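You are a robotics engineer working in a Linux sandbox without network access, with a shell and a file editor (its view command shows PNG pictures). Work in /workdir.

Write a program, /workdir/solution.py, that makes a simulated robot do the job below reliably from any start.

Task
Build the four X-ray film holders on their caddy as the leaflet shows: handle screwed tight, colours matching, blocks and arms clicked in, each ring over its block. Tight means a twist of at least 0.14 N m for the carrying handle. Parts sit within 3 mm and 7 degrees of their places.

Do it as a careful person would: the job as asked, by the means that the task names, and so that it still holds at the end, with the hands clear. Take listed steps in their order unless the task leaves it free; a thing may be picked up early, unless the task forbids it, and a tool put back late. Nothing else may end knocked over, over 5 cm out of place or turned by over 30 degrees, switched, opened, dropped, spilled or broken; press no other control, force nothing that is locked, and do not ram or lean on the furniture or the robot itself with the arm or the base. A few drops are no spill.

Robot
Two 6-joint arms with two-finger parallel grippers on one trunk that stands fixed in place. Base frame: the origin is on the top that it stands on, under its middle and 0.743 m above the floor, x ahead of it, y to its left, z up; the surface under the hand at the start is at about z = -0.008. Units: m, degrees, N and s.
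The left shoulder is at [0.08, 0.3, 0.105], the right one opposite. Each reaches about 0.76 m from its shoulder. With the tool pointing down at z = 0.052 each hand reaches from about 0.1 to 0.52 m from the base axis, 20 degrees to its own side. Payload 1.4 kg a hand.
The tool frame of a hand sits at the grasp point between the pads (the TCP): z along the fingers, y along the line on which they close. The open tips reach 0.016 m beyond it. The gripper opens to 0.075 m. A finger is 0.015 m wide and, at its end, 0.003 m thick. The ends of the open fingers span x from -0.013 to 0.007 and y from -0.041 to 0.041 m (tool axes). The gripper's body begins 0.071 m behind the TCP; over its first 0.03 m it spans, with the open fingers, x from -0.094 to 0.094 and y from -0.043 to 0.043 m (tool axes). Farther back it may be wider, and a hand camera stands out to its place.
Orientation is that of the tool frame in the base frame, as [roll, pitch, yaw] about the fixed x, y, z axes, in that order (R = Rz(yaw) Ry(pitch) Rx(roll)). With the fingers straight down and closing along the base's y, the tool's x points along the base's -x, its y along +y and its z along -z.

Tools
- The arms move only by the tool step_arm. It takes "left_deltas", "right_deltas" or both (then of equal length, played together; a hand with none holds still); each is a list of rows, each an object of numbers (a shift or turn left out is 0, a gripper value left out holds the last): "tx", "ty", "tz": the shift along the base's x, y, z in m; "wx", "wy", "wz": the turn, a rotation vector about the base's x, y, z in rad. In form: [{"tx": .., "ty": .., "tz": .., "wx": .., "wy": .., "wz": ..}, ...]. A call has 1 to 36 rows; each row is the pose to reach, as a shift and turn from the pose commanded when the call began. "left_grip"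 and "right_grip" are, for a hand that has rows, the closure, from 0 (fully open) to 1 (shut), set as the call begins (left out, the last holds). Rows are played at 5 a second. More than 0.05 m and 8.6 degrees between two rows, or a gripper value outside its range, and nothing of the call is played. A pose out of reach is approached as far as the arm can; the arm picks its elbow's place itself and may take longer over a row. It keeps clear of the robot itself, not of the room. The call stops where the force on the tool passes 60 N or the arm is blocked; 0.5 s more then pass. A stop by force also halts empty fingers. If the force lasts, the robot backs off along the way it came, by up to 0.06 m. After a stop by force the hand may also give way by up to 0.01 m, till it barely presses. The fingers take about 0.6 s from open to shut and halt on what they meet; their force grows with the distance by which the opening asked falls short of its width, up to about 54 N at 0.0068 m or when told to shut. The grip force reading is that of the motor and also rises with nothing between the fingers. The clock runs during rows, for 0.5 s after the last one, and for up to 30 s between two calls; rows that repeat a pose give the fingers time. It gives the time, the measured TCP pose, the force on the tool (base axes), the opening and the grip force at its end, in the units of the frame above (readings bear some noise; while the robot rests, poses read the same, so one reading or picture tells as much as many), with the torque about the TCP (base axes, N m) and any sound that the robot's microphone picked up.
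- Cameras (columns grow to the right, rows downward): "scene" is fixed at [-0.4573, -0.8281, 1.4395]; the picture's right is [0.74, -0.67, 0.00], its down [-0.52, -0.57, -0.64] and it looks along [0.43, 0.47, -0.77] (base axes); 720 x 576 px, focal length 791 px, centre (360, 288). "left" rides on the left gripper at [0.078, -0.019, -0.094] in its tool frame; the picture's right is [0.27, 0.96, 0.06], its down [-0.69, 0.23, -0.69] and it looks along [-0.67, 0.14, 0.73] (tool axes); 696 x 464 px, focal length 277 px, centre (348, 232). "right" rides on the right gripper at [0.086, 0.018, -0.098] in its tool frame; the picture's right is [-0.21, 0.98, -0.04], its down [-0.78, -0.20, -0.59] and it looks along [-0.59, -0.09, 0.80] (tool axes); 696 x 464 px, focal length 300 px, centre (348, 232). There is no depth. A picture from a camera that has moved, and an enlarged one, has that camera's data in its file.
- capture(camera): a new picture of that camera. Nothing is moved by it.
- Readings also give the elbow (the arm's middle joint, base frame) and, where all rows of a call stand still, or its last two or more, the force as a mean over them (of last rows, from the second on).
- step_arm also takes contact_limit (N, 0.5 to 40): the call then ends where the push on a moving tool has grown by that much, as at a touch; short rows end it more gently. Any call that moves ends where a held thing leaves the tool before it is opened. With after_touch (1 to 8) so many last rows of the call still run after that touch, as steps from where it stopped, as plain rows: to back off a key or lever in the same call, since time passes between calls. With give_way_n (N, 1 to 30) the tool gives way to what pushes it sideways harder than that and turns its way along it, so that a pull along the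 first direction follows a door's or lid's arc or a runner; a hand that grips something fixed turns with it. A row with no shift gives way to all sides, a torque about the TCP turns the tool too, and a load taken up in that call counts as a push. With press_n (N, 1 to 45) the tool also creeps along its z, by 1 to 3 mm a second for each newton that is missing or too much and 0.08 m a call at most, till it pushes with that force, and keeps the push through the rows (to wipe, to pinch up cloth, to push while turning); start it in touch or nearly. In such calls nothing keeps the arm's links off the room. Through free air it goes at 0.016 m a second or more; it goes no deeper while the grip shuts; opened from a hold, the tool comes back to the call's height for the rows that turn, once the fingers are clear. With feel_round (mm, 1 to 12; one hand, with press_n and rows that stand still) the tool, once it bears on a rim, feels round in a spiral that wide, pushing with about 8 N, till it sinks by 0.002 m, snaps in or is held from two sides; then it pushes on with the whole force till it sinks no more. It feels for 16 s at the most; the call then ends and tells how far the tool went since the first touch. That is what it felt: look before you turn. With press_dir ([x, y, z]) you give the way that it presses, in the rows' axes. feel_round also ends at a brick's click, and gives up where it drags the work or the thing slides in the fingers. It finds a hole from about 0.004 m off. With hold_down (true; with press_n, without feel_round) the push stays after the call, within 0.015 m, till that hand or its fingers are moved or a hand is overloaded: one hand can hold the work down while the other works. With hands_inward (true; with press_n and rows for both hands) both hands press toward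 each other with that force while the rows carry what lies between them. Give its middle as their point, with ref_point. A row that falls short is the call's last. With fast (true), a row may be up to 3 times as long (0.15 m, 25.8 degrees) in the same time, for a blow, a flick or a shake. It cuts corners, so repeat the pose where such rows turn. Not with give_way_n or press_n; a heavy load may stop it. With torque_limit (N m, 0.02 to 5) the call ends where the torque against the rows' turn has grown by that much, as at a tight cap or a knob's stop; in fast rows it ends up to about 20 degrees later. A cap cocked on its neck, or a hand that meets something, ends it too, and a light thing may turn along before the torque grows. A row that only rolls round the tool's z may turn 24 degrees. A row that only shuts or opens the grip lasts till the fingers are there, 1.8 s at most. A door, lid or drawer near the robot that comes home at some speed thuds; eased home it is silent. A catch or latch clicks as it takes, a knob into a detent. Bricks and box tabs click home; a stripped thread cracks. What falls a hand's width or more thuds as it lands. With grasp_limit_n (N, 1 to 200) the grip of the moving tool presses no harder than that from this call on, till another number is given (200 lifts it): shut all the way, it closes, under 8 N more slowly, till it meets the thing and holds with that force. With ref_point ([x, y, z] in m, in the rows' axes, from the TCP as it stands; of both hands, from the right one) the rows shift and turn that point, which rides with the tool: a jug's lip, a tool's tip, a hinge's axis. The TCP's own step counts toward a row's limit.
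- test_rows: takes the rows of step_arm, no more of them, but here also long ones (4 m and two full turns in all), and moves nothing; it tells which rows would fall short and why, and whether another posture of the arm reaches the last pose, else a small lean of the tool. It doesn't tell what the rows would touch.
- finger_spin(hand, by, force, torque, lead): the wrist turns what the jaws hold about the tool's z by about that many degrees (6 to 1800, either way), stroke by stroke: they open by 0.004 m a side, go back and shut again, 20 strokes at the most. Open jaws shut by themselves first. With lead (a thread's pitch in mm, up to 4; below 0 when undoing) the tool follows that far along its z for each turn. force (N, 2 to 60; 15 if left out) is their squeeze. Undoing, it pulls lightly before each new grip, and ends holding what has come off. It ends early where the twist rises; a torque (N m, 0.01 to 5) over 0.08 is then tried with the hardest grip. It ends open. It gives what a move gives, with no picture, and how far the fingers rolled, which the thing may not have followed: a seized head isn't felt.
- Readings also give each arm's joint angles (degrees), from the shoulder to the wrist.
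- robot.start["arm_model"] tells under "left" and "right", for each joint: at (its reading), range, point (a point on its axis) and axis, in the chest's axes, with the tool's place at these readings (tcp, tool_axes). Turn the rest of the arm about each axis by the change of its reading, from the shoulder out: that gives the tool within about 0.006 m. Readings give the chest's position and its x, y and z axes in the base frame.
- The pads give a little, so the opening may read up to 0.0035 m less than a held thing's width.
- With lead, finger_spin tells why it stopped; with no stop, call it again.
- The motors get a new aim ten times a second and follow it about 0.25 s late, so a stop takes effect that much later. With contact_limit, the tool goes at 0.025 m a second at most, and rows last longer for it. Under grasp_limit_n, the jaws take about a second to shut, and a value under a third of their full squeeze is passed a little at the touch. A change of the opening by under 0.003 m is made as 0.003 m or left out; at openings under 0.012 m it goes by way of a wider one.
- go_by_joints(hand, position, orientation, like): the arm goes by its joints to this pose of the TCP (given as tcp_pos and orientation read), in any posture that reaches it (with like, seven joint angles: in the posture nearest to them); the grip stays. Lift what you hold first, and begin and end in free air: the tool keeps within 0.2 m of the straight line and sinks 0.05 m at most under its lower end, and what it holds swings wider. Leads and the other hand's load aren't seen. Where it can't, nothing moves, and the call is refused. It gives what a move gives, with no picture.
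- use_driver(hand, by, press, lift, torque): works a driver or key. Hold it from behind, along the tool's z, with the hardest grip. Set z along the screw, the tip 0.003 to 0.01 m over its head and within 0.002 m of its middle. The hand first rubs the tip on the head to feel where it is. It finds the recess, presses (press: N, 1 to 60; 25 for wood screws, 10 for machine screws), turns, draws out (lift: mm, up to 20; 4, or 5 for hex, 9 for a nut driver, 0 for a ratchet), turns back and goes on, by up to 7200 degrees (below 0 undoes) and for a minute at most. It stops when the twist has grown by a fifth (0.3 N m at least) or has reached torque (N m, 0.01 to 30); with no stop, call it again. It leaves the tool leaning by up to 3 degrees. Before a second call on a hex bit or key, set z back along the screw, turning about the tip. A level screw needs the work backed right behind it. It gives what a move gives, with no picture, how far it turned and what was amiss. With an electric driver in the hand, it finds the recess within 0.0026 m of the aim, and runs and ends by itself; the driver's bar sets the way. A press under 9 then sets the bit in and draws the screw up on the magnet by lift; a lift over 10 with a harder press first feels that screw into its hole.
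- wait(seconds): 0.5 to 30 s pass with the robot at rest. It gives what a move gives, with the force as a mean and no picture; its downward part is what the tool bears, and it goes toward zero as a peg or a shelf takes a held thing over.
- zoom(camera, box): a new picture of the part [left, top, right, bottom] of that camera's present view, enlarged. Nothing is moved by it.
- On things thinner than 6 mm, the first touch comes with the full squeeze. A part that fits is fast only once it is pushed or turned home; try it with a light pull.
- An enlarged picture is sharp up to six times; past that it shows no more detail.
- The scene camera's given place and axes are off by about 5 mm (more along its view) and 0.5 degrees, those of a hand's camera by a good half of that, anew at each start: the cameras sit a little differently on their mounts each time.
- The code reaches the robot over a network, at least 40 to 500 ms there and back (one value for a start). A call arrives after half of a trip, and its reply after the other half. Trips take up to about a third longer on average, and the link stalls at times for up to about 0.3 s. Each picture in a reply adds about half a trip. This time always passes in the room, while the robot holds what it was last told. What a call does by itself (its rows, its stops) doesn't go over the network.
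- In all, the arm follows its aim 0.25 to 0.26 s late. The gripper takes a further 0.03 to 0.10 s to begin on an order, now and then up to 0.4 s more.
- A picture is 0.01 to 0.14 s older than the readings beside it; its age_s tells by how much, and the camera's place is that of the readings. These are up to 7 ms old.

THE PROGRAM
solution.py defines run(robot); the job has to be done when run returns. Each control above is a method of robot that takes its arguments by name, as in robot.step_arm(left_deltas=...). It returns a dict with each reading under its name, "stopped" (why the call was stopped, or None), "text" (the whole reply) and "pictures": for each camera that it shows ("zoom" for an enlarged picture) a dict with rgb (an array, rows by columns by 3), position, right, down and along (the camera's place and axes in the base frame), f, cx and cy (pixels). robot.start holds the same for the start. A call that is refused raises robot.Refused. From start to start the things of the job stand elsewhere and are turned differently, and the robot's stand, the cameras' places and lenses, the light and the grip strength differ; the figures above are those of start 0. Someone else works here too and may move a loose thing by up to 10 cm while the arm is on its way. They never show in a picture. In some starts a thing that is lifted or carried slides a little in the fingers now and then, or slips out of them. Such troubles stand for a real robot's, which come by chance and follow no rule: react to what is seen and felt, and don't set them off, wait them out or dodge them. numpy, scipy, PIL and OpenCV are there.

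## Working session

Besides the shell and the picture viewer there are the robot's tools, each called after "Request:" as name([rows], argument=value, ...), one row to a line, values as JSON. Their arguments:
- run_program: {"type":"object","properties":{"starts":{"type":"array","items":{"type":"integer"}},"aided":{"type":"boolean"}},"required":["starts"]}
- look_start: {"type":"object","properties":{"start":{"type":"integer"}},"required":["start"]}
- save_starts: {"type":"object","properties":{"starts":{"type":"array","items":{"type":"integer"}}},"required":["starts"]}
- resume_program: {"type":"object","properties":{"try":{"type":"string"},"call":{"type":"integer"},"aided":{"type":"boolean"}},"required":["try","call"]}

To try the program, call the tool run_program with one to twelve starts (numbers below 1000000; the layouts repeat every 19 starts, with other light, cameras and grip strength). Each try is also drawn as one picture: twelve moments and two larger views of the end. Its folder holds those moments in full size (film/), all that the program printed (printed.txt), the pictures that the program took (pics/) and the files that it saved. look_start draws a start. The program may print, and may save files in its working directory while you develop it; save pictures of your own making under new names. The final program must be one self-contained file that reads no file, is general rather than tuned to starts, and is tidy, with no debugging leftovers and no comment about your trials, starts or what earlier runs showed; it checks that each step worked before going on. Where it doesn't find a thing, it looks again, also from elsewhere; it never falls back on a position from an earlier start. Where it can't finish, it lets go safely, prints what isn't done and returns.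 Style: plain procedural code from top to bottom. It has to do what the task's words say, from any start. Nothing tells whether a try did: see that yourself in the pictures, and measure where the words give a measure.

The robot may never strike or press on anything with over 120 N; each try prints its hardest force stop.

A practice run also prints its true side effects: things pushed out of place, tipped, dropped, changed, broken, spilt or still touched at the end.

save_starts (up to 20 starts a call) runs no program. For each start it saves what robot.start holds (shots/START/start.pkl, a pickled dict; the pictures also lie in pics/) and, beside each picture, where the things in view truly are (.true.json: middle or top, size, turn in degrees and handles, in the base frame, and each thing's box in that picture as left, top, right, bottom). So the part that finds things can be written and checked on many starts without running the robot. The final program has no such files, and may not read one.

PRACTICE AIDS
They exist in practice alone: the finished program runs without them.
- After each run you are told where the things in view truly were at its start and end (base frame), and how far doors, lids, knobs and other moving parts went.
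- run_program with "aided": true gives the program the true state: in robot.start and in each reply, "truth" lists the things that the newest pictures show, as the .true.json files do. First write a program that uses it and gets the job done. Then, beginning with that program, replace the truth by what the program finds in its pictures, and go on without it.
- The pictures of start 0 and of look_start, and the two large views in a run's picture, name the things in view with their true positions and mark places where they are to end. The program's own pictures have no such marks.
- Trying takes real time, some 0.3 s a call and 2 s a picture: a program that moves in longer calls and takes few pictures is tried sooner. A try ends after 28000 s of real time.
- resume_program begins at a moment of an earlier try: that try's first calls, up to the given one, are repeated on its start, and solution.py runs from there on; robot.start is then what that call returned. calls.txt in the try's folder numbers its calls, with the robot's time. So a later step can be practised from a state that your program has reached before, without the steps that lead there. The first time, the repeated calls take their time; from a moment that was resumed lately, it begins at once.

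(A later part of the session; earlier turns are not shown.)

```bash
cd /workdir; sed -n 1091,1580p solution.py
```

```text
    """The likeliest poses of a part that shows as a patch, and how far each is off the patch."""
    body, eye = part["body"], picture["camera"][:3, 3]
    points, colours = coloured_points(body, 130)
    middle, anchor = landmark(mask, contour, part)
    ray = sight_line(picture, middle)
    floor = floor_under(np.array([eye + ray * (0.01 - eye[2]) / ray[2]]))[0]
    centre = place(turns, anchor.mean(0))
    height = floor + centre[:, 2] - place(turns, body["points"])[..., 2].min(1)
    aim = np.tile(middle, (len(turns), 1))
    for _ in range(2):
        rays = sight_line(picture, aim)
        T = pose(eye + rays * ((height - eye[2]) / rays[:, 2])[:, None] - centre) @ turns
        pixels = project(picture, place(T, anchor))[0]
        aim += middle - (pixels.min(1) + pixels.max(1)) / 2
    cost = off_colour(picture, {part["colour"]: distances_from(mask)}, points, colours, T, 6 * MM)
    short = np.argsort(cost)[:500]
    T, cost = T[short], cost[short]
    pixels, depth = project(picture, place(T, points))
    rim = contour[::len(contour) // 32 + 1]
    squares = (pixels ** 2).sum(-1)[..., None] - 2 * pixels @ rim.T + (rim ** 2).sum(1)
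    cost += np.minimum(np.sqrt(squares.min(1).clip(0)) * depth.mean() / picture["f"], 8 * MM).mean(1)
    chosen = []
    for i in np.argsort(cost)[:40 * count]:
        if len(chosen) < count and (not chosen or norm(offset(T[chosen], T[i])[:, 3:]).min() > 25 * DEG):
            chosen.append(i)
    return T[chosen], cost[chosen]


def likeness(views, body, T, usually_shown=0.7):
    """How well the views bear out a pose: the share of the outline found, lessened where much of it is hidden."""
    found = seen = whole = 0
    for picture, screens in views:
        edges = edge_profiles(picture, body, T, screens, MM)
        if edges:
            weight = edge_errors(edges, T, max(1.5, 0.4 * MM / edges["grain"]))[1][~edges["crease"]]
            wide = dict(picture, centre=picture["centre"] + 1e4, size=picture["size"] + 2e4)
            shown, full = (len(outline(*args, 5000)[0]) for args in ((picture, body, T, screens), (wide, body, T, [])))
            found, seen, whole = found + shown * (weight > 0.15).mean(), seen + shown, max(whole, full)
    return found / max(seen, usually_shown * whole, 1)


def hover_of(body, T):
    """How far a body is above the table, the board or the caddy."""
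    points = place(T, body["points"])
    shifts = np.array([X, -X, Y, -Y]) * 5 * MM
    return (points[:, 2] - np.min([floor_under(points + shift) for shift in shifts], 0)).min()


def best_fit(views, body, starts, reach, doubt=LOOSE_DOUBT, usually_shown=0.7):
    """The best pose fitted from several starts, its likeness, and that of the best different pose."""
    def tried(T, reach, prior):
        T = fit(views, body, T, reach, doubt, prior)[0]
        above_floor = np.interp(hover_of(body, T), [-25 * MM, -6 * MM], [0, 1])
        return likeness(views, body, T, usually_shown) * above_floor, T, prior

    results = [tried(T, reach, T) for T in starts]
    for _ in range(10):
        score, T, prior = max(results, key=lambda result: result[0])
        if not 0.35 < score < 0.9:
            break
        shaken = nudged(T, DICE.normal(size=6) * np.minimum(doubt, [1.5 * MM] * 3 + [0.07] * 3))
        results.append(tried(shaken, DICE.choice([2.4, 4]) * MM, prior))
    score, T, _ = max(results, key=lambda result: result[0])
    return T, score, max([0] + [other for other, pose, _ in results if norm(offset(pose, T)[3:]) > 20 * DEG])


def settled(part, T):
    """A pose moved onto the floor, where it misses it by no more than a picture can tell."""
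    hover = hover_of(part["body"], T)
    return raised(T, -hover) if hover < 3 * MM else T


def scattered(T, count):
    return [T, *nudged(T, DICE.normal(size=(count, 6)) * np.repeat([4 * MM, 5 * DEG], 3))]


def poses_to_try(picture, part, T):
    """Poses round a given one, and those that the largest patches of the part's colour suggest."""
    starts = scattered(T, 10)
    if part["kind"] == "ring":
        starts += scattered(T @ pose(5 * MM * Z) @ turn(X, np.pi), 3)
    if part["colour"]:
        mask = unexplained(picture, part["colour"])
        for contour in sorted(patches(mask), key=len)[-2:]:
            if sight_line(picture, contour.mean(0))[2] < -0.3:
                starts += list(guesses(picture, mask, contour, part, part["turns"], 4)[0])
    return starts


def found_in_pocket(picture, screens, part):
    """Notes whether a block fills its pocket and juts out nowhere. Its outline can't tell, as the pocket has its colour."""
    if part["kind"] != "block":
        return False
    seat, mask = seat_of(part), colour_mask(picture, part["colour"])
    grid = np.array(list(itertools.product(*2 * [np.linspace(-0.7, 0.7, 6)], [2.5])))
    floor = place(seat, grid * part["body"]["high"][0])
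    pixels = project(picture, floor)[0]
    column, row = pixels[in_frame(picture, pixels) & ~hidden(picture["camera"][:3, 3], floor, screens)].astype(int).T
    if len(row) < 0.5 * len(grid) or mask[row, column].mean() < 0.8:
        return False
    part["T"] = seat
    if unexplained(picture, part["colour"]).sum() > 0.03 * mask.sum():
        part["T"] = None
    return part["T"] is not None


def inspect(part, T):
    """Looks from two sides whether a part lies at or near a pose, and notes its place if it does."""
    body, views = part["body"], []
    hand, distance = nearer_hand(T[:3, 3]), 0.11 + 1.3 * body["radius"]
    for first in (True, False):
        points = place(T, body["points"])
        if not go_and_see(hand, points, (distance, 1.5 * distance), (38, 65), views):
            return
        views.insert(0, (photograph(hand, points, 14 * MM), screens_for(hand)))
        T, score, _ = best_fit(views, body, poses_to_try(views[0][0], part, T) if first else scattered(T, 3), 6 * MM)
        alone = fit(views[:1], body, T, 3 * MM, [2 * MM] * 3 + [2 * DEG] * 3)[0]
        if score < 0.55 or likeness(views[:1], body, alone, 0.3) < 0.62:
            found_in_pocket(*views[0], part)
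            return
    part["T"] = settled(part, T)


def missing_parts():
    return [t for t in S["things"].values() if "kind" in t and t["T"] is None and all(S[hand]["held"] is not t for hand in HANDS)]


def behind_leaflet(picture, points):
    leaflet = S["things"]["leaflet"]
    return hidden(picture["camera"][:3, 3], points, [(leaflet["body"], leaflet["T"], 0.0)])


def recognise(hand, wide, thorough):
    """Looks closely at each unexplained patch of colour that may be a missing part. Returns the finds that are in doubt."""
    eye, in_doubt = wide["camera"][:3, 3], []
    for colour in sorted({part["colour"] for part in missing_parts()} & set(HUES)):
        mask = unexplained(wide, colour)
        for contour in sorted(patches(mask), key=len, reverse=True):
            ray = sight_line(wide, contour.mean(0))
            spot = eye + ray * (0.01 - eye[2]) / min(ray[2], -0.01)
            span = np.ptp(contour, axis=0).max() * project(wide, spot)[1] / wide["f"]
            if ray[2] > -0.4 or norm(spot - eye) > 0.5 or not 0.012 < span < 0.2 or behind_leaflet(wide, spot[None])[0]:
                continue
            wanted = [part for part in missing_parts() if part["colour"] == colour]
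            options = [(part, *guesses(wide, mask, contour, part, any_turn(part) if thorough else part["turns"])) for part in wanted]
            for part, starts, costs in sorted(options, key=lambda option: option[2][0]):
                if costs[0] > 5 * MM:
                    break
                close = photograph(hand, place(starts[costs < costs[0] + 0.7 * MM], part["body"]["points"]).reshape(-1, 3), 8 * MM)
                T, score, rival = best_fit([(close, screens_for(hand))], part["body"], starts, 5 * MM)
                # Seen along its axis, a ring looks the same either way up.
                two_faced = part["kind"] == "ring" and abs(ray @ T[:3, 2]) > 0.93
                if score > 0.78 and score - rival > 0.04 + 0.5 * (1 - score) and not two_faced:
                    part["T"] = T
                    break
                if score > 0.7:
                    in_doubt.append((part, T))
    return in_doubt


def edge_field(picture, screens):
    """At each pixel that the gripper leaves free, the doubled direction across the edges near it."""
    gx, gy = (cv2.Sobel(picture["layers"][..., 3], cv2.CV_32F, *order, scale=0.25) for order in ((1, 0), (0, 1)))
    field = cv2.merge([gx * gx - gy * gy, 2 * gx * gy]) / (gx * gx + gy * gy + 12)[..., None]
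    grid = np.stack(np.meshgrid(*(np.arange(4, size, 8) for size in picture["size"])), -1)
    eye = picture["camera"][:3, 3]
    covered = hidden(eye, eye + 0.16 * sight_line(picture, grid.reshape(-1, 2)), screens)
    covered = cv2.resize(cv2.dilate(covered.reshape(grid.shape[:2]).astype(np.float32), None), tuple(picture["size"]))
    return cv2.GaussianBlur(field, (0, 0), 1.5) * (1 - covered[..., None])


def handle_evidence(picture, field, T):
    """For each pose, how much the picture's edges follow the sides of the handle."""
    profile = np.array([(2, 11), (22, 5), (42, 5), (62, 5), (82, 5), (118, 14), (123, 14), (129, 14)])
    heights, radii = profile.T * S["scale"] * MM
    middle = place(T, 0.06 * Z)
    near = np.flatnonzero(in_frame(picture, project(picture, middle)[0]) & (norm(middle - picture["camera"][:3, 3]) < 0.4))
    near = near[~behind_leaflet(picture, middle[near])]
    pixels, depth = project(picture, place(T[near], np.outer(heights, Z)))
    across = unit((pixels[:, -1:] - pixels[:, :1])[..., ::-1] * [1, -1] + 1e-9)
    doubled = np.stack([across[..., 0] ** 2 - across[..., 1] ** 2, 2 * across[..., 0] * across[..., 1]], -1)
    sides = []
    for side in (1, -1):
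        at = pixels + side * across * (radii * picture["f"] / depth)[..., None]
        column, row = np.clip(at + 0.5, 0, picture["size"] - 1).astype(int).transpose(2, 0, 1)
        sides.append((field[row, column] * doubled).sum(-1) * in_frame(picture, at))
    evidence = np.zeros(len(T))
    evidence[near] = (np.minimum(*sides) + np.mean(sides, 0)).mean(1).clip(0) ** 2
    return evidence


def find_handle(views, spots, turns):
    """Searches the views for the handle at the spots and in each of the turns, then looks closely at the likeliest place."""
    part = S["things"]["handle"]
    body, fields, starts = part["body"], [edge_field(*view) for view in views], []
    for R in turns:
        ends = place(R, np.outer([-0.06, 0.06], Z))
        bottoms = [place(R, corners)[:, 2].min() for corners in body["corners"][::2]]
        heights = np.max([floor_under(spots + end) - bottom for end, bottom in zip(ends, bottoms)], 0)
        T = pose(np.c_[spots[:, :2] - place(R, body["middle"])[:2], heights]) @ R
        evidence = sum(handle_evidence(picture, field, T) for (picture, _), field in zip(views, fields))
        for wrong in part["not at"]:
            evidence[norm(place(T - wrong, np.outer([0, 0.12], Z))).max(1) < 0.02] = 0
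        for _ in range(8 + 16 // len(turns)):
            best = evidence.argmax()
            starts.append((evidence[best], T[best]))
            evidence[norm(spots - spots[best]) < 0.012] = 0
    starts = [T for _, T in sorted(starts, key=lambda start: -start[0])[:24]]
    T, score, _ = best_fit(views, body, starts, 4 * MM, [6 * MM] * 3 + [0.08] * 3)
    if score > 0.45:
        inspect(part, T)
    part["not at"] = part["not at"][-2:] + [T] if part["T"] is None else []


def table_spots(step):
    """Places on the table that an arm can reach, clear of the furniture."""
    spots = np.array(list(itertools.product(np.arange(0.0, 0.68, step), np.arange(-0.6, 0.62, step), [0.01])))
    furniture = [(S["things"][name]["body"], S["things"][name]["T"]) for name in ("leaflet", "mast", "left foot", "right foot")]
    return spots[gaps_to(furniture, spots[:, None], 0.025) > 0]


def covers(hand, q, spots):
    """For each posture, the spots that its camera sees well."""
    view = lens(hand, q)
    pixels = project(view, spots)[0] / view["size"]
    rays = spots - view["camera"][:, None, :3, 3]
    free = (pixels[..., 1] < 0.38 + 0.9 * (np.abs(pixels[..., 0] - 0.5) - 0.2).clip(0)) & (pixels[..., 1] > 0.08)
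    return free & (np.abs(pixels[..., 0] - 0.5) < 0.44) & (norm(rays) < 0.42) & (rays[..., 2] < -0.55 * norm(rays))


def survey(hand, spots, interest, most, views, thorough=False):
    """Looks from up to so many places at the spots of most interest, until nothing is missing."""
    for _ in range(most):
        if not missing_parts():
            return
        take_turn(hand)
        own = interest * (norm(spots - S[hand]["base"][:3, 3]) < norm(spots - S[OTHER[hand]]["base"][:3, 3]) + 0.15)
        targets = spots[DICE.choice(len(spots), 6000, p=own / own.sum())]
        q = viewpoints(hand, targets, (0.2, 0.36), (45, 90), len(targets))
        q = q[clearance(hand, q, moving_balls(hand), in_the_way(hand)) > TRAVEL_GAP][:300]
        if go_to_first(hand, q[np.argsort(-(covers(hand, q, spots) @ own) / (8 + effort(q, S[hand]["q"])))]):
            views.append((photograph(hand), screens_for(hand)))
            interest[covers(hand, S[hand]["q"][None], spots)[0]] *= 0.2
            for part, T in recognise(hand, views[-1][0], thorough):
                if part["T"] is None:
                    inspect(part, T)


# ---------------------------------------------------------------- taking stock

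AHEAD = np.array([0.32, 0, 0.015])       # the middle of what both arms reach


def keep_above(height):
    """Keeps the arms above a height for as long as it isn't known what stands on the table."""
    add_thing("unknown", bulk(((-2000, 2000), (-2000, 2000), (-300, 0))), None if height is None else pose(height * Z))


def set_up(robot):
    S.update(robot=robot, things={}, scale=USUAL_SCALE, clicked=False, tight=False)
    for hand in HANDS:
        set_up_arm(hand, robot.start)
        foot = bulk(((-47, 47), (-110, 110), (-20, 38)), ((-48, 48), (-48, 48), (0, 140)))
        add_thing(hand + " foot", foot, pose(S[hand]["base"][:3, 3] * [1, 1, 0]))
    read_arms(robot.start)
    add_thing("mast", bulk(((-54, 54), (-54, 54), (-20, 65)), ((-200, 32), (-32, 32), (0, 700))), pose())
    add_thing("table", bulk(((-2000, 2000), (-2000, 2000), (-300, 0))), pose())
    add_thing("leaflet", bulk(((0, 200), (-290, 290), (-10, 315))), pose([0.445, 0.03, 0]) @ turn(Y, 30 * DEG))
    add_thing("caddy", shape(caddy_solids(), S["scale"]), None, lost=False)
    keep_above(0.145)
    for hand in HANDS:
        play(hand, paced(hand, [S[hand]["q"] - [0, 0.2, 0.1, 0, 0, 0]], 0.035))
    for hand in HANDS:
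        park(hand)


def sight_caddy(hand, guess, span, views):
    """Finds the caddy in the hand's camera. Returns the sighting and the pose, or None."""
    body, wide = S["things"]["caddy"]["body"], photograph(hand)
    screens, doubt = screens_for(hand, ["caddy"]), [0.03] * 3 + [0.2] * 3
    T, share, _ = fit([(wide, screens)], body, search_caddy(wide, guess, span, 30 * DEG), 8 * MM, doubt)
    if share < 0.6:
        return None
    close = photograph(hand, place(T, body["points"]), 4 * MM)
    T, share, information = fit([(close, screens)], body, T, 3 * MM, doubt)
    if share < 0.8:
        return None
    seen = sighting(hand, close, T, information)
    views.append((wide, seen))
    return seen, T


def calibrate_on_caddy(sightings, views, count, distances):
    """Adds sightings of the caddy from postures as different as can be, and calibrates the arms on them.

    One sighting that disagrees is dropped. Two in a row mean that the caddy has moved, so the older ones are dropped.
    """
    caddy, tolerance, doubted = S["things"]["caddy"], 8, False
    for hand in 2 * sorted(HANDS, key=lambda h: -effort(S[h]["q"], resting_posture(h))):
        been = [s["motors"] for s in sightings if s["hand"] == hand]
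        for attempt in range(count + 8):
            if sum(s["hand"] == hand for s in sightings) >= count:
                break
            take_turn(hand)
            sure = caddy["T"] is not None and attempt < count + 2
            guess = caddy["T"] if sure else pose(AHEAD + (0, 0.1, -0.1, 0.2, -0.2)[attempt % 5] * Y)
            q = viewpoints(hand, guess[:3, 3], distances if sure else (0.3, 0.38), (40, 90), 8000)
            novelty = np.min([effort(q, other) for other in been], 0) if been else 0
            if not go_to_first(hand, q[np.argsort(0.15 * effort(q, S[hand]["q"]) - novelty)]):
                continue
            been.append(S[hand]["q"])
            found = sight_caddy(hand, guess, 0.11 if sure else 0.2, views)
            if found:
                level = pose(found[1][:3, 3]) @ turn(Z, np.arctan2(found[1][1, 0], found[1][0, 0]))
                sightings.append(found[0])
                caddy["T"], S["scale"], misfit = calibrate(sightings, level)
                if misfit > tolerance:
                    sightings[:] = sightings[-1:] if doubted else sightings[:-1]
                    caddy["T"], S["scale"], _ = calibrate(sightings, level)
                    tolerance, doubted = 1.25 * tolerance, not doubted
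                else:
                    doubted = False
                caddy["body"] = shape(caddy_solids(), S["scale"])
                read_arms(S["reply"])
    if len(sightings) < 2 * count:
        raise Setback("the caddy was not seen well enough")


def recalled(wide, seen):
    """An earlier picture as a view, with its camera's place as it is known now."""
    hand = seen["hand"]
    q = seen["motors"] + slip(hand, seen["motors"])
    return dict(wide, camera=lens(hand, q)["camera"]), screens_for(hand, q=q)


def on_caddy(x, y, z):
    return S["things"]["caddy"]["T"] @ pose(np.array([x, y, z]) * S["scale"] * MM)


def lay_out_board(views):
    """Places the table, the board with its stands and the leaflet, going by the caddy."""
    scale = S["scale"]
    board = shape([("unseen", box((-150, 150), (-400, 400), (-BOARD_THICK, 0))),
                   ("unseen", np.r_[np.subtract(PIN_AT, BOARD_AT), 0] + square(0, 2.5, (0, 12)))], scale, 1.0)
    add_thing("board", board, on_caddy(*BOARD_AT, -CADDY_THICK))
    S["things"]["table"]["T"] = on_caddy(0, 0, -CADDY_THICK - BOARD_THICK)
    for k, (x, y) in enumerate(STANDS_AT):
        T = on_caddy(x, y, STAND_HIGH - CADDY_THICK) @ turn(Z, np.sign(y) * 90 * DEG)
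        add_thing("stand %d" % k, shape(stand_solids(), scale), T)
    sheet = shape([("white", box((0, 1), (-206, 206), (0, 298)))], 1.0)
    guess = on_caddy(*BOARD_AT, -CADDY_THICK) @ pose([0.162, 0, -0.003]) @ turn(Y, 30 * DEG)
    doubt = [0.01, 0.05, 0.001, 0.001, 0.01, 0.03]
    T, share, _ = max((fit(views, sheet, guess @ pose(y * Y), 0.02, doubt, guess) for y in (-0.03, 0, 0.03)), key=lambda f: f[1])
    half, front = (214, -3) if share > 0.6 else (255, -12)
    add_thing("leaflet", bulk(((front, 200), (-half, half), (-10, 310))), T if share > 0.6 else guess)


def make_parts():
    """Builds the parts' bodies at the kit's scale, keeping what is known of their places."""
    makers = {"block": block_solids, "arm": arm_solids, "ring": ring_solids}
    for name in ORDER:
        colour, _, kind = name.rpartition(" ")
        solids = makers[kind](colour) if colour else handle_solids()
        body = {**shape(solids, S["scale"]), "is ring": kind == "ring"}
        lying, sways = resting_turns(body) if colour else (turn(X, np.array([0, 89, 180]) * DEG), np.array([18, 3, 8]) * DEG)
        leaning = turn(X, np.array([0, 75, 105, -75, -105] if kind == "arm" else []) * DEG)
        part = add_thing(name, body, S["things"].get(name, {}).get("T"), kind=kind, colour=colour, solids=solids,
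                         lying=lying, sways=sways, turns=spun(np.r_[lying, leaning], 6), mounted=False, failures=[])
        part.update({"grasps": make_grasps(part), "not at": []})


def take_stock():
    """Calibrates the arms and finds the caddy, the board and all parts."""
    sightings, pictures = [], []
    calibrate_on_caddy(sightings, pictures, 3, (0.24, 0.36))
    views = [recalled(*picture) for picture in pictures]
    lay_out_board(views)
    make_parts()
    spots = table_spots(0.03)
    interest = np.exp(-norm((spots - S["things"]["board"]["T"][:3, 3]) / [0.3, 0.55, 1]) ** 4)
    for most in (4, 3, 4):
        for hand in sorted(HANDS, key=lambda h: -effort(S[h]["q"], resting_posture(h))):
            if S["things"]["handle"]["T"] is None:
                fine = table_spots(0.004)
                find_handle(views, fine[floor_under(fine) > S["things"]["table"]["T"][2, 3]], [pose()])
            if missing_parts():
                survey(hand, spots, interest, most, views)
    keep_above(0.145 if S["things"]["handle"]["T"] is None else 0.05)
    calibrate_on_caddy(sightings, pictures, 5, (0.17, 0.3))
    lay_out_board([recalled(*picture) for picture in pictures] + views[6:])
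    make_parts()
    keep_above(None)


# ---------------------------------------------------------------- planning the grasps

SPARE = 4.5 * MM        # between each open finger and the part
HOVER = 24 * MM
SWEEP = 85 * MM
REGRASP_COST = 2.0
LEAN_IN_STAND = 6 * DEG
TIPPED_AT_RELEASE = {"handle": [0], "block": [0, 12, 25, 36], "arm": [0, 0, 0, 30, 60], "ring": [0, 0, 0, 30, 60, 75]}
ENTRY = {"handle": STUD_HIGH, "block": 4.8, "arm": PEG, "ring": ROD_TOP - COLLAR_TOP}
PINCHES = ((0.5, 3, 0), (1.5, 7, 0.1), (4, 9.5, 0.4), (-2, 9.5, 0.4))       # x and z on the pads, and a cost
KNOB, KNOB_PINCH = 124, np.array([-2, 0, -3])
HAND_CORNERS = np.c_[np.array([(7, 0, 12), (-4, 0, 12), (-93, 0, -55), (95, 0, -95)]) * MM, np.ones(4)]


def seat_on_caddy(kind, colour):
    """Where a part belongs, in the caddy's frame and in mm."""
    if kind == "handle":
        return pose()
    T = pose([*POCKET_AT * CORNER[colour], 0]) @ turn(Z, CORNER[colour][1] * 90 * DEG)
    return T @ pose({"block": (0, 0, 0), "arm": (POST_OUT, 0, POST_TOP),
                     "ring": (POST_OUT + CRANK, 0, POST_TOP + COLLAR_TOP)}[kind])


def seat_of(part):
    T = seat_on_caddy(part["kind"], part["colour"])
    return on_caddy(*T[:3, 3]) @ pose(R=T[:3, :3])


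def entry_of(part):
    """How far a part goes down from where it first meets its seat."""
    return ENTRY[part["kind"]] * S["scale"] * MM


def nose_of(part):
    """The point of a part that meets its seat first."""
    return -Z * (part["kind"] == "arm") * PEG * S["scale"] * MM


def grip_sites(kind, colour):
    """Where a part can be held: point, turn of the closing line from y, width, cost, further cost of mounting it so."""
    along_x, along_y, along_z = turn(Z, 90 * DEG), pose(), turn(X, 90 * DEG)
    if kind == "handle":
        return [((0, 0, KNOB), turn(Z, heading * DEG), 28, 0, 0) for heading in range(0, 180, 15)]
    if kind == "block":
        x, y = BLOCK_FOOT[colour]
        return [((POST_OUT, 0, 24), along_y, 20, 0, 0), ((POST_OUT, 0, 24), along_x, 13, 0, 0),
                ((0, 0, 2), along_y, y, 0.6, np.inf), ((0, 0, 2), along_x, x, 0.6, np.inf),
                ((POST_OUT, 0, POST_TOP / 2), along_z, POST_TOP, 0.3, np.inf)]
    if kind == "arm":
        collar = (CRANK, 0, COLLAR_TOP - 2.5)
        return [((0, 0, 9), along_y, 16, 0, 0), ((0, 0, 13), along_x, 14, 0.1, 0), (collar, along_y, 11, 0.3, 0.3),
                (collar, along_x, 11, 0.3, 0), ((21, 0, 2.5), along_z, 5, 0.7, np.inf)]
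    wall = [((31 * np.sin(a) - POST_OUT - CRANK, -31 * np.cos(a), 4), turn(Z, a), 6, 0.6, np.inf)
            for a in np.arange(-180, 1, 45) * DEG]
    return [((0, 0, 8), along_y, 13.8, 0, 0), ((0, 0, 12), along_x, 13.8, 0.3, 0)] + wall


def make_grasps(part):
    """All ways to hold a part: the tool's poses in its frame, the widths, and the two costs."""
    rows = [(pose(np.array(point) * S["scale"] * MM) @ closing @ turn(Z, flip * DEG) @ turn(Y, lean * DEG)
             @ pose([-x * MM, 0, -z * MM]), width * S["scale"] * MM, cost + loose, mounting)
            for point, closing, width, cost, mounting in grip_sites(part["kind"], part["colour"])
            for flip in (0, 180) for lean in np.arange(0, 360, 7.5)
            for x, z, loose in ([(KNOB_PINCH[0], KNOB_PINCH[2], 0.0)] if part["kind"] == "handle" else PINCHES)]
    return [np.array(column) for column in zip(*rows)]


def squeeze_cost(gap, least, ample):
    return np.where(gap < least, np.inf, np.clip((ample - gap) / (ample - least), 0, 1) ** 2)


def guard_costs(hand, q, opening, force):
    """The cost of how near to the robot's own body, where it cuts rows short, the command for a push has to lie."""
    robot = standing(set(S["things"]) - {"mast", "left foot", "right foot"})
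    gaps = clearance(hand, q + strain(hand, q, force, 8 * MM * Z), tool_balls(hand, opening), robot)
    return 2 * (1 - gaps / FAR) ** 2


def crowding(hand, q, opening, part, poses):
    """The cost of the hand's nearness to other things, and to the part at its poses, over the steps of each way."""
    balls = tool_balls(hand, opening)
    tips = balls[:, 2] > -16 * MM
    obstacles = in_the_way(hand, [part["name"]], resting_posture(OTHER[hand]))
    T = forward(hand, q)
    tip_gap = gaps_to(obstacles, place(T.reshape(-1, 4, 4), balls[tips, :3]), balls[tips, 3])
    arm_gap = clearance(hand, q.reshape(-1, 6), balls[~tips], obstacles)
    own = [] if part["T"] is None else [(part["body"], pose())]
    own_gap = gaps_to(own, place((inv(poses) @ T).reshape(-1, 4, 4), balls[:, :3]), balls[:, 3])
    shut = hand_balls(hand, opening - 2 * SPARE + 3 * MM)
    pad_gap = gaps_to(own, place(inv(poses) @ T[0], shut[:, :3]), shut[:, 3])
    cost = (squeeze_cost(tip_gap, 0.2 * MM, 2.5 * MM) + 1.5 * squeeze_cost(arm_gap, MM, 12 * MM)
            + squeeze_cost(own_gap, 0.5 * MM, 3 * MM))
    return np.where(pad_gap > 0, cost.reshape(q.shape[:2]).max(0) + guard_costs(hand, q[0], opening, 5), np.inf)


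def hold_costs(part, poses, lifts, wanted=True):
```

```bash
cd /workdir; sed -n 1581,1720p solution.py; echo ......; grep -n "^# -----" solution.py
```

```text
    """For poses of a part, the cost of each hand holding it there by each grasp; inf where that was not found possible."""
    grasps, widths, costs, _ = part["grasps"]
    total = np.full((len(poses), len(HANDS), len(grasps)), np.inf)
    heights = np.einsum("nc,gck->ngk", poses[:, 2], grasps)
    likely = ((heights[..., 2] < -0.25) & (np.abs(heights[..., 1]) < 0.65)
              & ((heights @ HAND_CORNERS.T).min(-1) > S["things"]["table"]["T"][2, 3]))
    for h, hand in enumerate(HANDS):
        i, g = DICE.permutation(np.argwhere(likely & np.broadcast_to(wanted, total.shape)[:, h]))[:20000].T
        T = poses[i] @ grasps[g]
        rise = np.broadcast_to(lifts, len(poses))[i, None] * way_out(T)
        q, room = postures(hand, pose(np.multiply.outer([0, 0.4, 1], rise)) @ T)
        cost = costs[g] + squeeze_cost(room.min(0), 3 * DEG, 12 * DEG) + 0.4 * (1 + T[:, 2, 2]) + 3 * T[:, 2, 1] ** 2
        reached = np.flatnonzero(np.isfinite(cost))[:1500]
        for width in np.unique(widths[g[reached]]):
            k = reached[widths[g[reached]] == width]
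            total[i[k], h, g[k]] = cost[k] + crowding(hand, q[:, k], width + 2 * SPARE, part, poses[i[k]])
    return total


def blindness(part):
    """For each hand and grasp, the cost of how badly the camera sees the held part, its nose and the work under it."""
    kind, in_hand, costs = part["kind"], inv(part["grasps"][0]), []
    under = {"handle": -50, "block": 35, "arm": 50, "ring": 70}[kind] * MM
    points = place(in_hand, nose_of(part) - np.outer([0, under], Z))
    fingers = [(shape(finger_solids(11), 1.0, 1.0), pose(), 0.0)]
    for hand in HANDS:
        view, eye = dict(S[hand]["lens"], camera=S[hand]["mount"]), S[hand]["mount"][:3, 3]
        pixels = project(view, points)[0]
        nose, work = np.minimum(pixels, view["size"] - pixels).min(-1).T
        cost = np.minimum(2 * squeeze_cost(nose, 0, 50) + 4 * squeeze_cost(work, 30, 110), 5)
        if kind in ("arm", "handle"):
            cost += hidden(eye, points[:, 0], fingers)
        else:
            slant = norm(np.cross(unit(place(in_hand, part["body"]["middle"]) - eye), in_hand[:, :3, 2]))
            cost += np.interp(slant, [0.15, 0.38], [2.5, 0])
        costs.append(cost)
    return np.array(costs) + part["grasps"][3]


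def push_costs(poses, wanted):
    """For each hand and tool pose, the cost of pushing hard there."""
    costs = np.zeros(wanted.shape)
    for h in np.flatnonzero(wanted.any(1)):
        costs[h, wanted[h]] = guard_costs(HANDS[h], inverse(HANDS[h], poses[wanted[h]]), 0, 45)
    return costs


def mounting_costs(part):
    seat = seat_of(part)
    costs = hold_costs(part, seat[None], entry_of(part) + HOVER)[0] + blindness(part)
    if part["kind"] == "block":
        costs += 2 * (1 + part["grasps"][0][:, 2, 2]) + push_costs(seat @ part["grasps"][0], np.isfinite(costs))
    if part["kind"] == "handle":
        turned = hold_costs(part, seat @ turn(Z, -np.arange(15, 181, 15) * DEG), entry_of(part), np.isfinite(costs))
        costs += 8 / (1 + np.isfinite(turned).cumprod(0).sum(0))
    return costs


def on_floor(part, spots, turns):
    T = pose(spots - place(turns, part["body"]["middle"])) @ turns
    return raised(T, floor_under(spots) - place(T, part["body"]["points"])[..., 2].min(1))


def stops_for(part, count):
    """Free places to put a part down on its way: poses of release and of rest, costs, and the names of the stands."""
    board, body = S["things"]["board"]["T"], part["body"]
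    spots = DICE.uniform([0.09, -0.4, 0], [0.48, 0.4, 0], (count, 3)) + board[1, 3] * Y
    spots[::3] = DICE.uniform([0.09, -0.15, 0], [0.25, 0.15, 0], spots[::3].shape)
    share = (part["sways"] + 10 * DEG) ** 2
    ways = DICE.choice(len(share), count, p=share / share.sum())
    lying, wobbly = part["lying"][ways], part["sways"][ways] < 17 * DEG
    tips = DICE.choice(TIPPED_AT_RELEASE[part["kind"]], count) * ~wobbly
    tips *= (tips * DEG < part["sways"][ways] - 5 * DEG) | (part["kind"] == "arm")
    quarters, spins = turn(Z, DICE.integers(4, size=count) * 90 * DEG), turn(Z, DICE.uniform(0, 2 * np.pi, count))
    release = on_floor(part, spots, spins @ turn(X, tips * DEG) @ quarters @ lying)
    rest = on_floor(part, spots, spins @ quarters @ lying)
    rim = spots[:, None] + 1.35 * (place(rest, body["points"]) - spots[:, None])
    level = np.ptp(floor_under(rim.reshape(-1, 3)).reshape(count, -1), axis=1) == 0
    level &= floor_under(spots) <= board[2, 3]
    balls = body_balls(body)
    free = gaps_to(standing([part["name"], "table", "board"]), place(rest, balls[:, :3]), balls[:, 3]) > (10 + tips / 4) * MM
    costs = tips / 30 + wobbly * 12 * DEG / part["sways"][ways]
    stops = [(release[k], rest[k], costs[k], "") for k in np.flatnonzero(level & free)]
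    for name in [name for name in S["things"] if name.startswith("stand") and part["kind"] == "arm"]:
        upright = S["things"][name]["T"] @ turn(Z, np.arange(4) * 90 * DEG)
        gaps = gaps_to(standing([part["name"], name, "table", "board"]), place(upright, balls[:, :3]), balls[:, 3])
        stops += 20 * [(T, T @ turn(Y, LEAN_IN_STAND), 0.5, name) for T in upright[gaps > 5 * MM]]
    return [np.array(column) for column in zip(*stops)]


def plan_move(part):
    """The first move on a part's best way to its seat: hand, grasp, width and stop (None for the seat). None if there is no way."""
    onward = mounting_costs(part)
    if part["kind"] == "handle":
        alike = part["T"] @ turn(Z, np.arange(0, 360, 15) * DEG)
        part["T"] = alike[(hold_costs(part, alike, HOVER, onward < onward.min() + 1.5) + onward).min((1, 2)).argmin()]
    first = hold_costs(part, part["T"][None], HOVER + entry_of(part) * (part["kind"] == "arm"))[0]
    for hand, grasp in part["failures"]:
        first[HANDS.index(hand)] += 0.2 + np.exp(-(norm(offset(part["grasps"][0], grasp)[:, 3:]) / (20 * DEG)) ** 2)
    if np.isinf(onward).all():
        raise Setback("the %s can't be held at its seat" % part["name"])
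    if np.isinf(first).all():
        return None
    targets = np.full(onward.shape, None)
    for stage in range(1, 6):
        if (first + onward).min() < first.min() + onward.min() + stage * (REGRASP_COST + 0.6):
            break
        release, rest, costs, stands = stops_for(part, 2000)
        lifts = HOVER + entry_of(part) * (stands != "")
        costs = costs + REGRASP_COST + (hold_costs(part, rest, lifts, np.isfinite(onward)) + onward).min((1, 2))
        useful = np.flatnonzero(np.isfinite(costs))
        for wanted in (np.isfinite(first), True) if len(useful) else ():
            puts = hold_costs(part, release[useful], lifts[useful], wanted) + costs[useful, None, None]
            puts[stands[useful] != ""] += blindness(part)
            for h, g in np.argwhere(puts.min(0) < onward):
                k = useful[puts[:, h, g].argmin()]
                onward[h, g], targets[h, g] = puts[:, h, g].min(), dict(release=release[k], rest=rest[k], stand=stands[k])
            if (first + onward).min() < first.min() + onward.min() + (stage + 1) * (REGRASP_COST + 0.6):
                break
    if np.isinf(first + onward).all():
        return None
    h, g = np.unravel_index((first + onward).argmin(), onward.shape)
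    return HANDS[h], part["grasps"][0][g], part["grasps"][1][g], targets[h, g]


def plan_release(hand, part):
    """The poses of release and of rest at the handiest free place for a part as it is held now."""
    steady = dict(part, grasps=(inv(part["in_hand"])[None], np.array([part["width"] + 2 * MM]), np.zeros(1), None))
    anyhow = dict(steady, lying=pose(R=held_pose(hand)[None, :3, :3]), sways=np.array([DEG]))
    for held in (steady, anyhow):
        release, rest, costs, stands = stops_for(held, 6000)
        costs = costs + hold_costs(held, release, HOVER)[:, HANDS.index(hand), 0] + np.where(stands != "", np.inf, 0)
        if np.isfinite(costs).any():
            return release[costs.argmin()], rest[costs.argmin()]
    raise Setback("there is no place to put the %s down" % part["name"])


def plan_sweep(part, count=12000):
    """The hand, the tool's first pose and its way for sweeping a part with shut fingers to where it is easier to hold."""
    balls, others = body_balls(part["body"]), standing([part["name"], "table"])
......
27:# ---------------------------------------------------------------- poses
82:# ---------------------------------------------------------------- kinematics
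196:# ---------------------------------------------------------------- shapes
247:# ---------------------------------------------------------------- the kit and the robot, in mm
367:# ---------------------------------------------------------------- pictures
541:# ---------------------------------------------------------------- the room
671:# ---------------------------------------------------------------- moving
819:# ---------------------------------------------------------------- looking
956:# ---------------------------------------------------------------- calibration
1032:# ---------------------------------------------------------------- finding the parts
1339:# ---------------------------------------------------------------- taking stock
1485:# ---------------------------------------------------------------- planning the grasps
1765:# ---------------------------------------------------------------- fine moves
1832:# ---------------------------------------------------------------- close looks
1959:# ---------------------------------------------------------------- handling the parts
2095:# ---------------------------------------------------------------- screwing
2166:# ---------------------------------------------------------------- the job
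```

```bash
cd /workdir; rm -rf /tmp/src_048; cp -r dev/src /tmp/src_048; md5sum solution.py; df -h /workdir | tail -1
```

```text
9c2db697716c53f3ae78020457954f9a  solution.py
/dev/vda        252G   42G   40G  52% /
```

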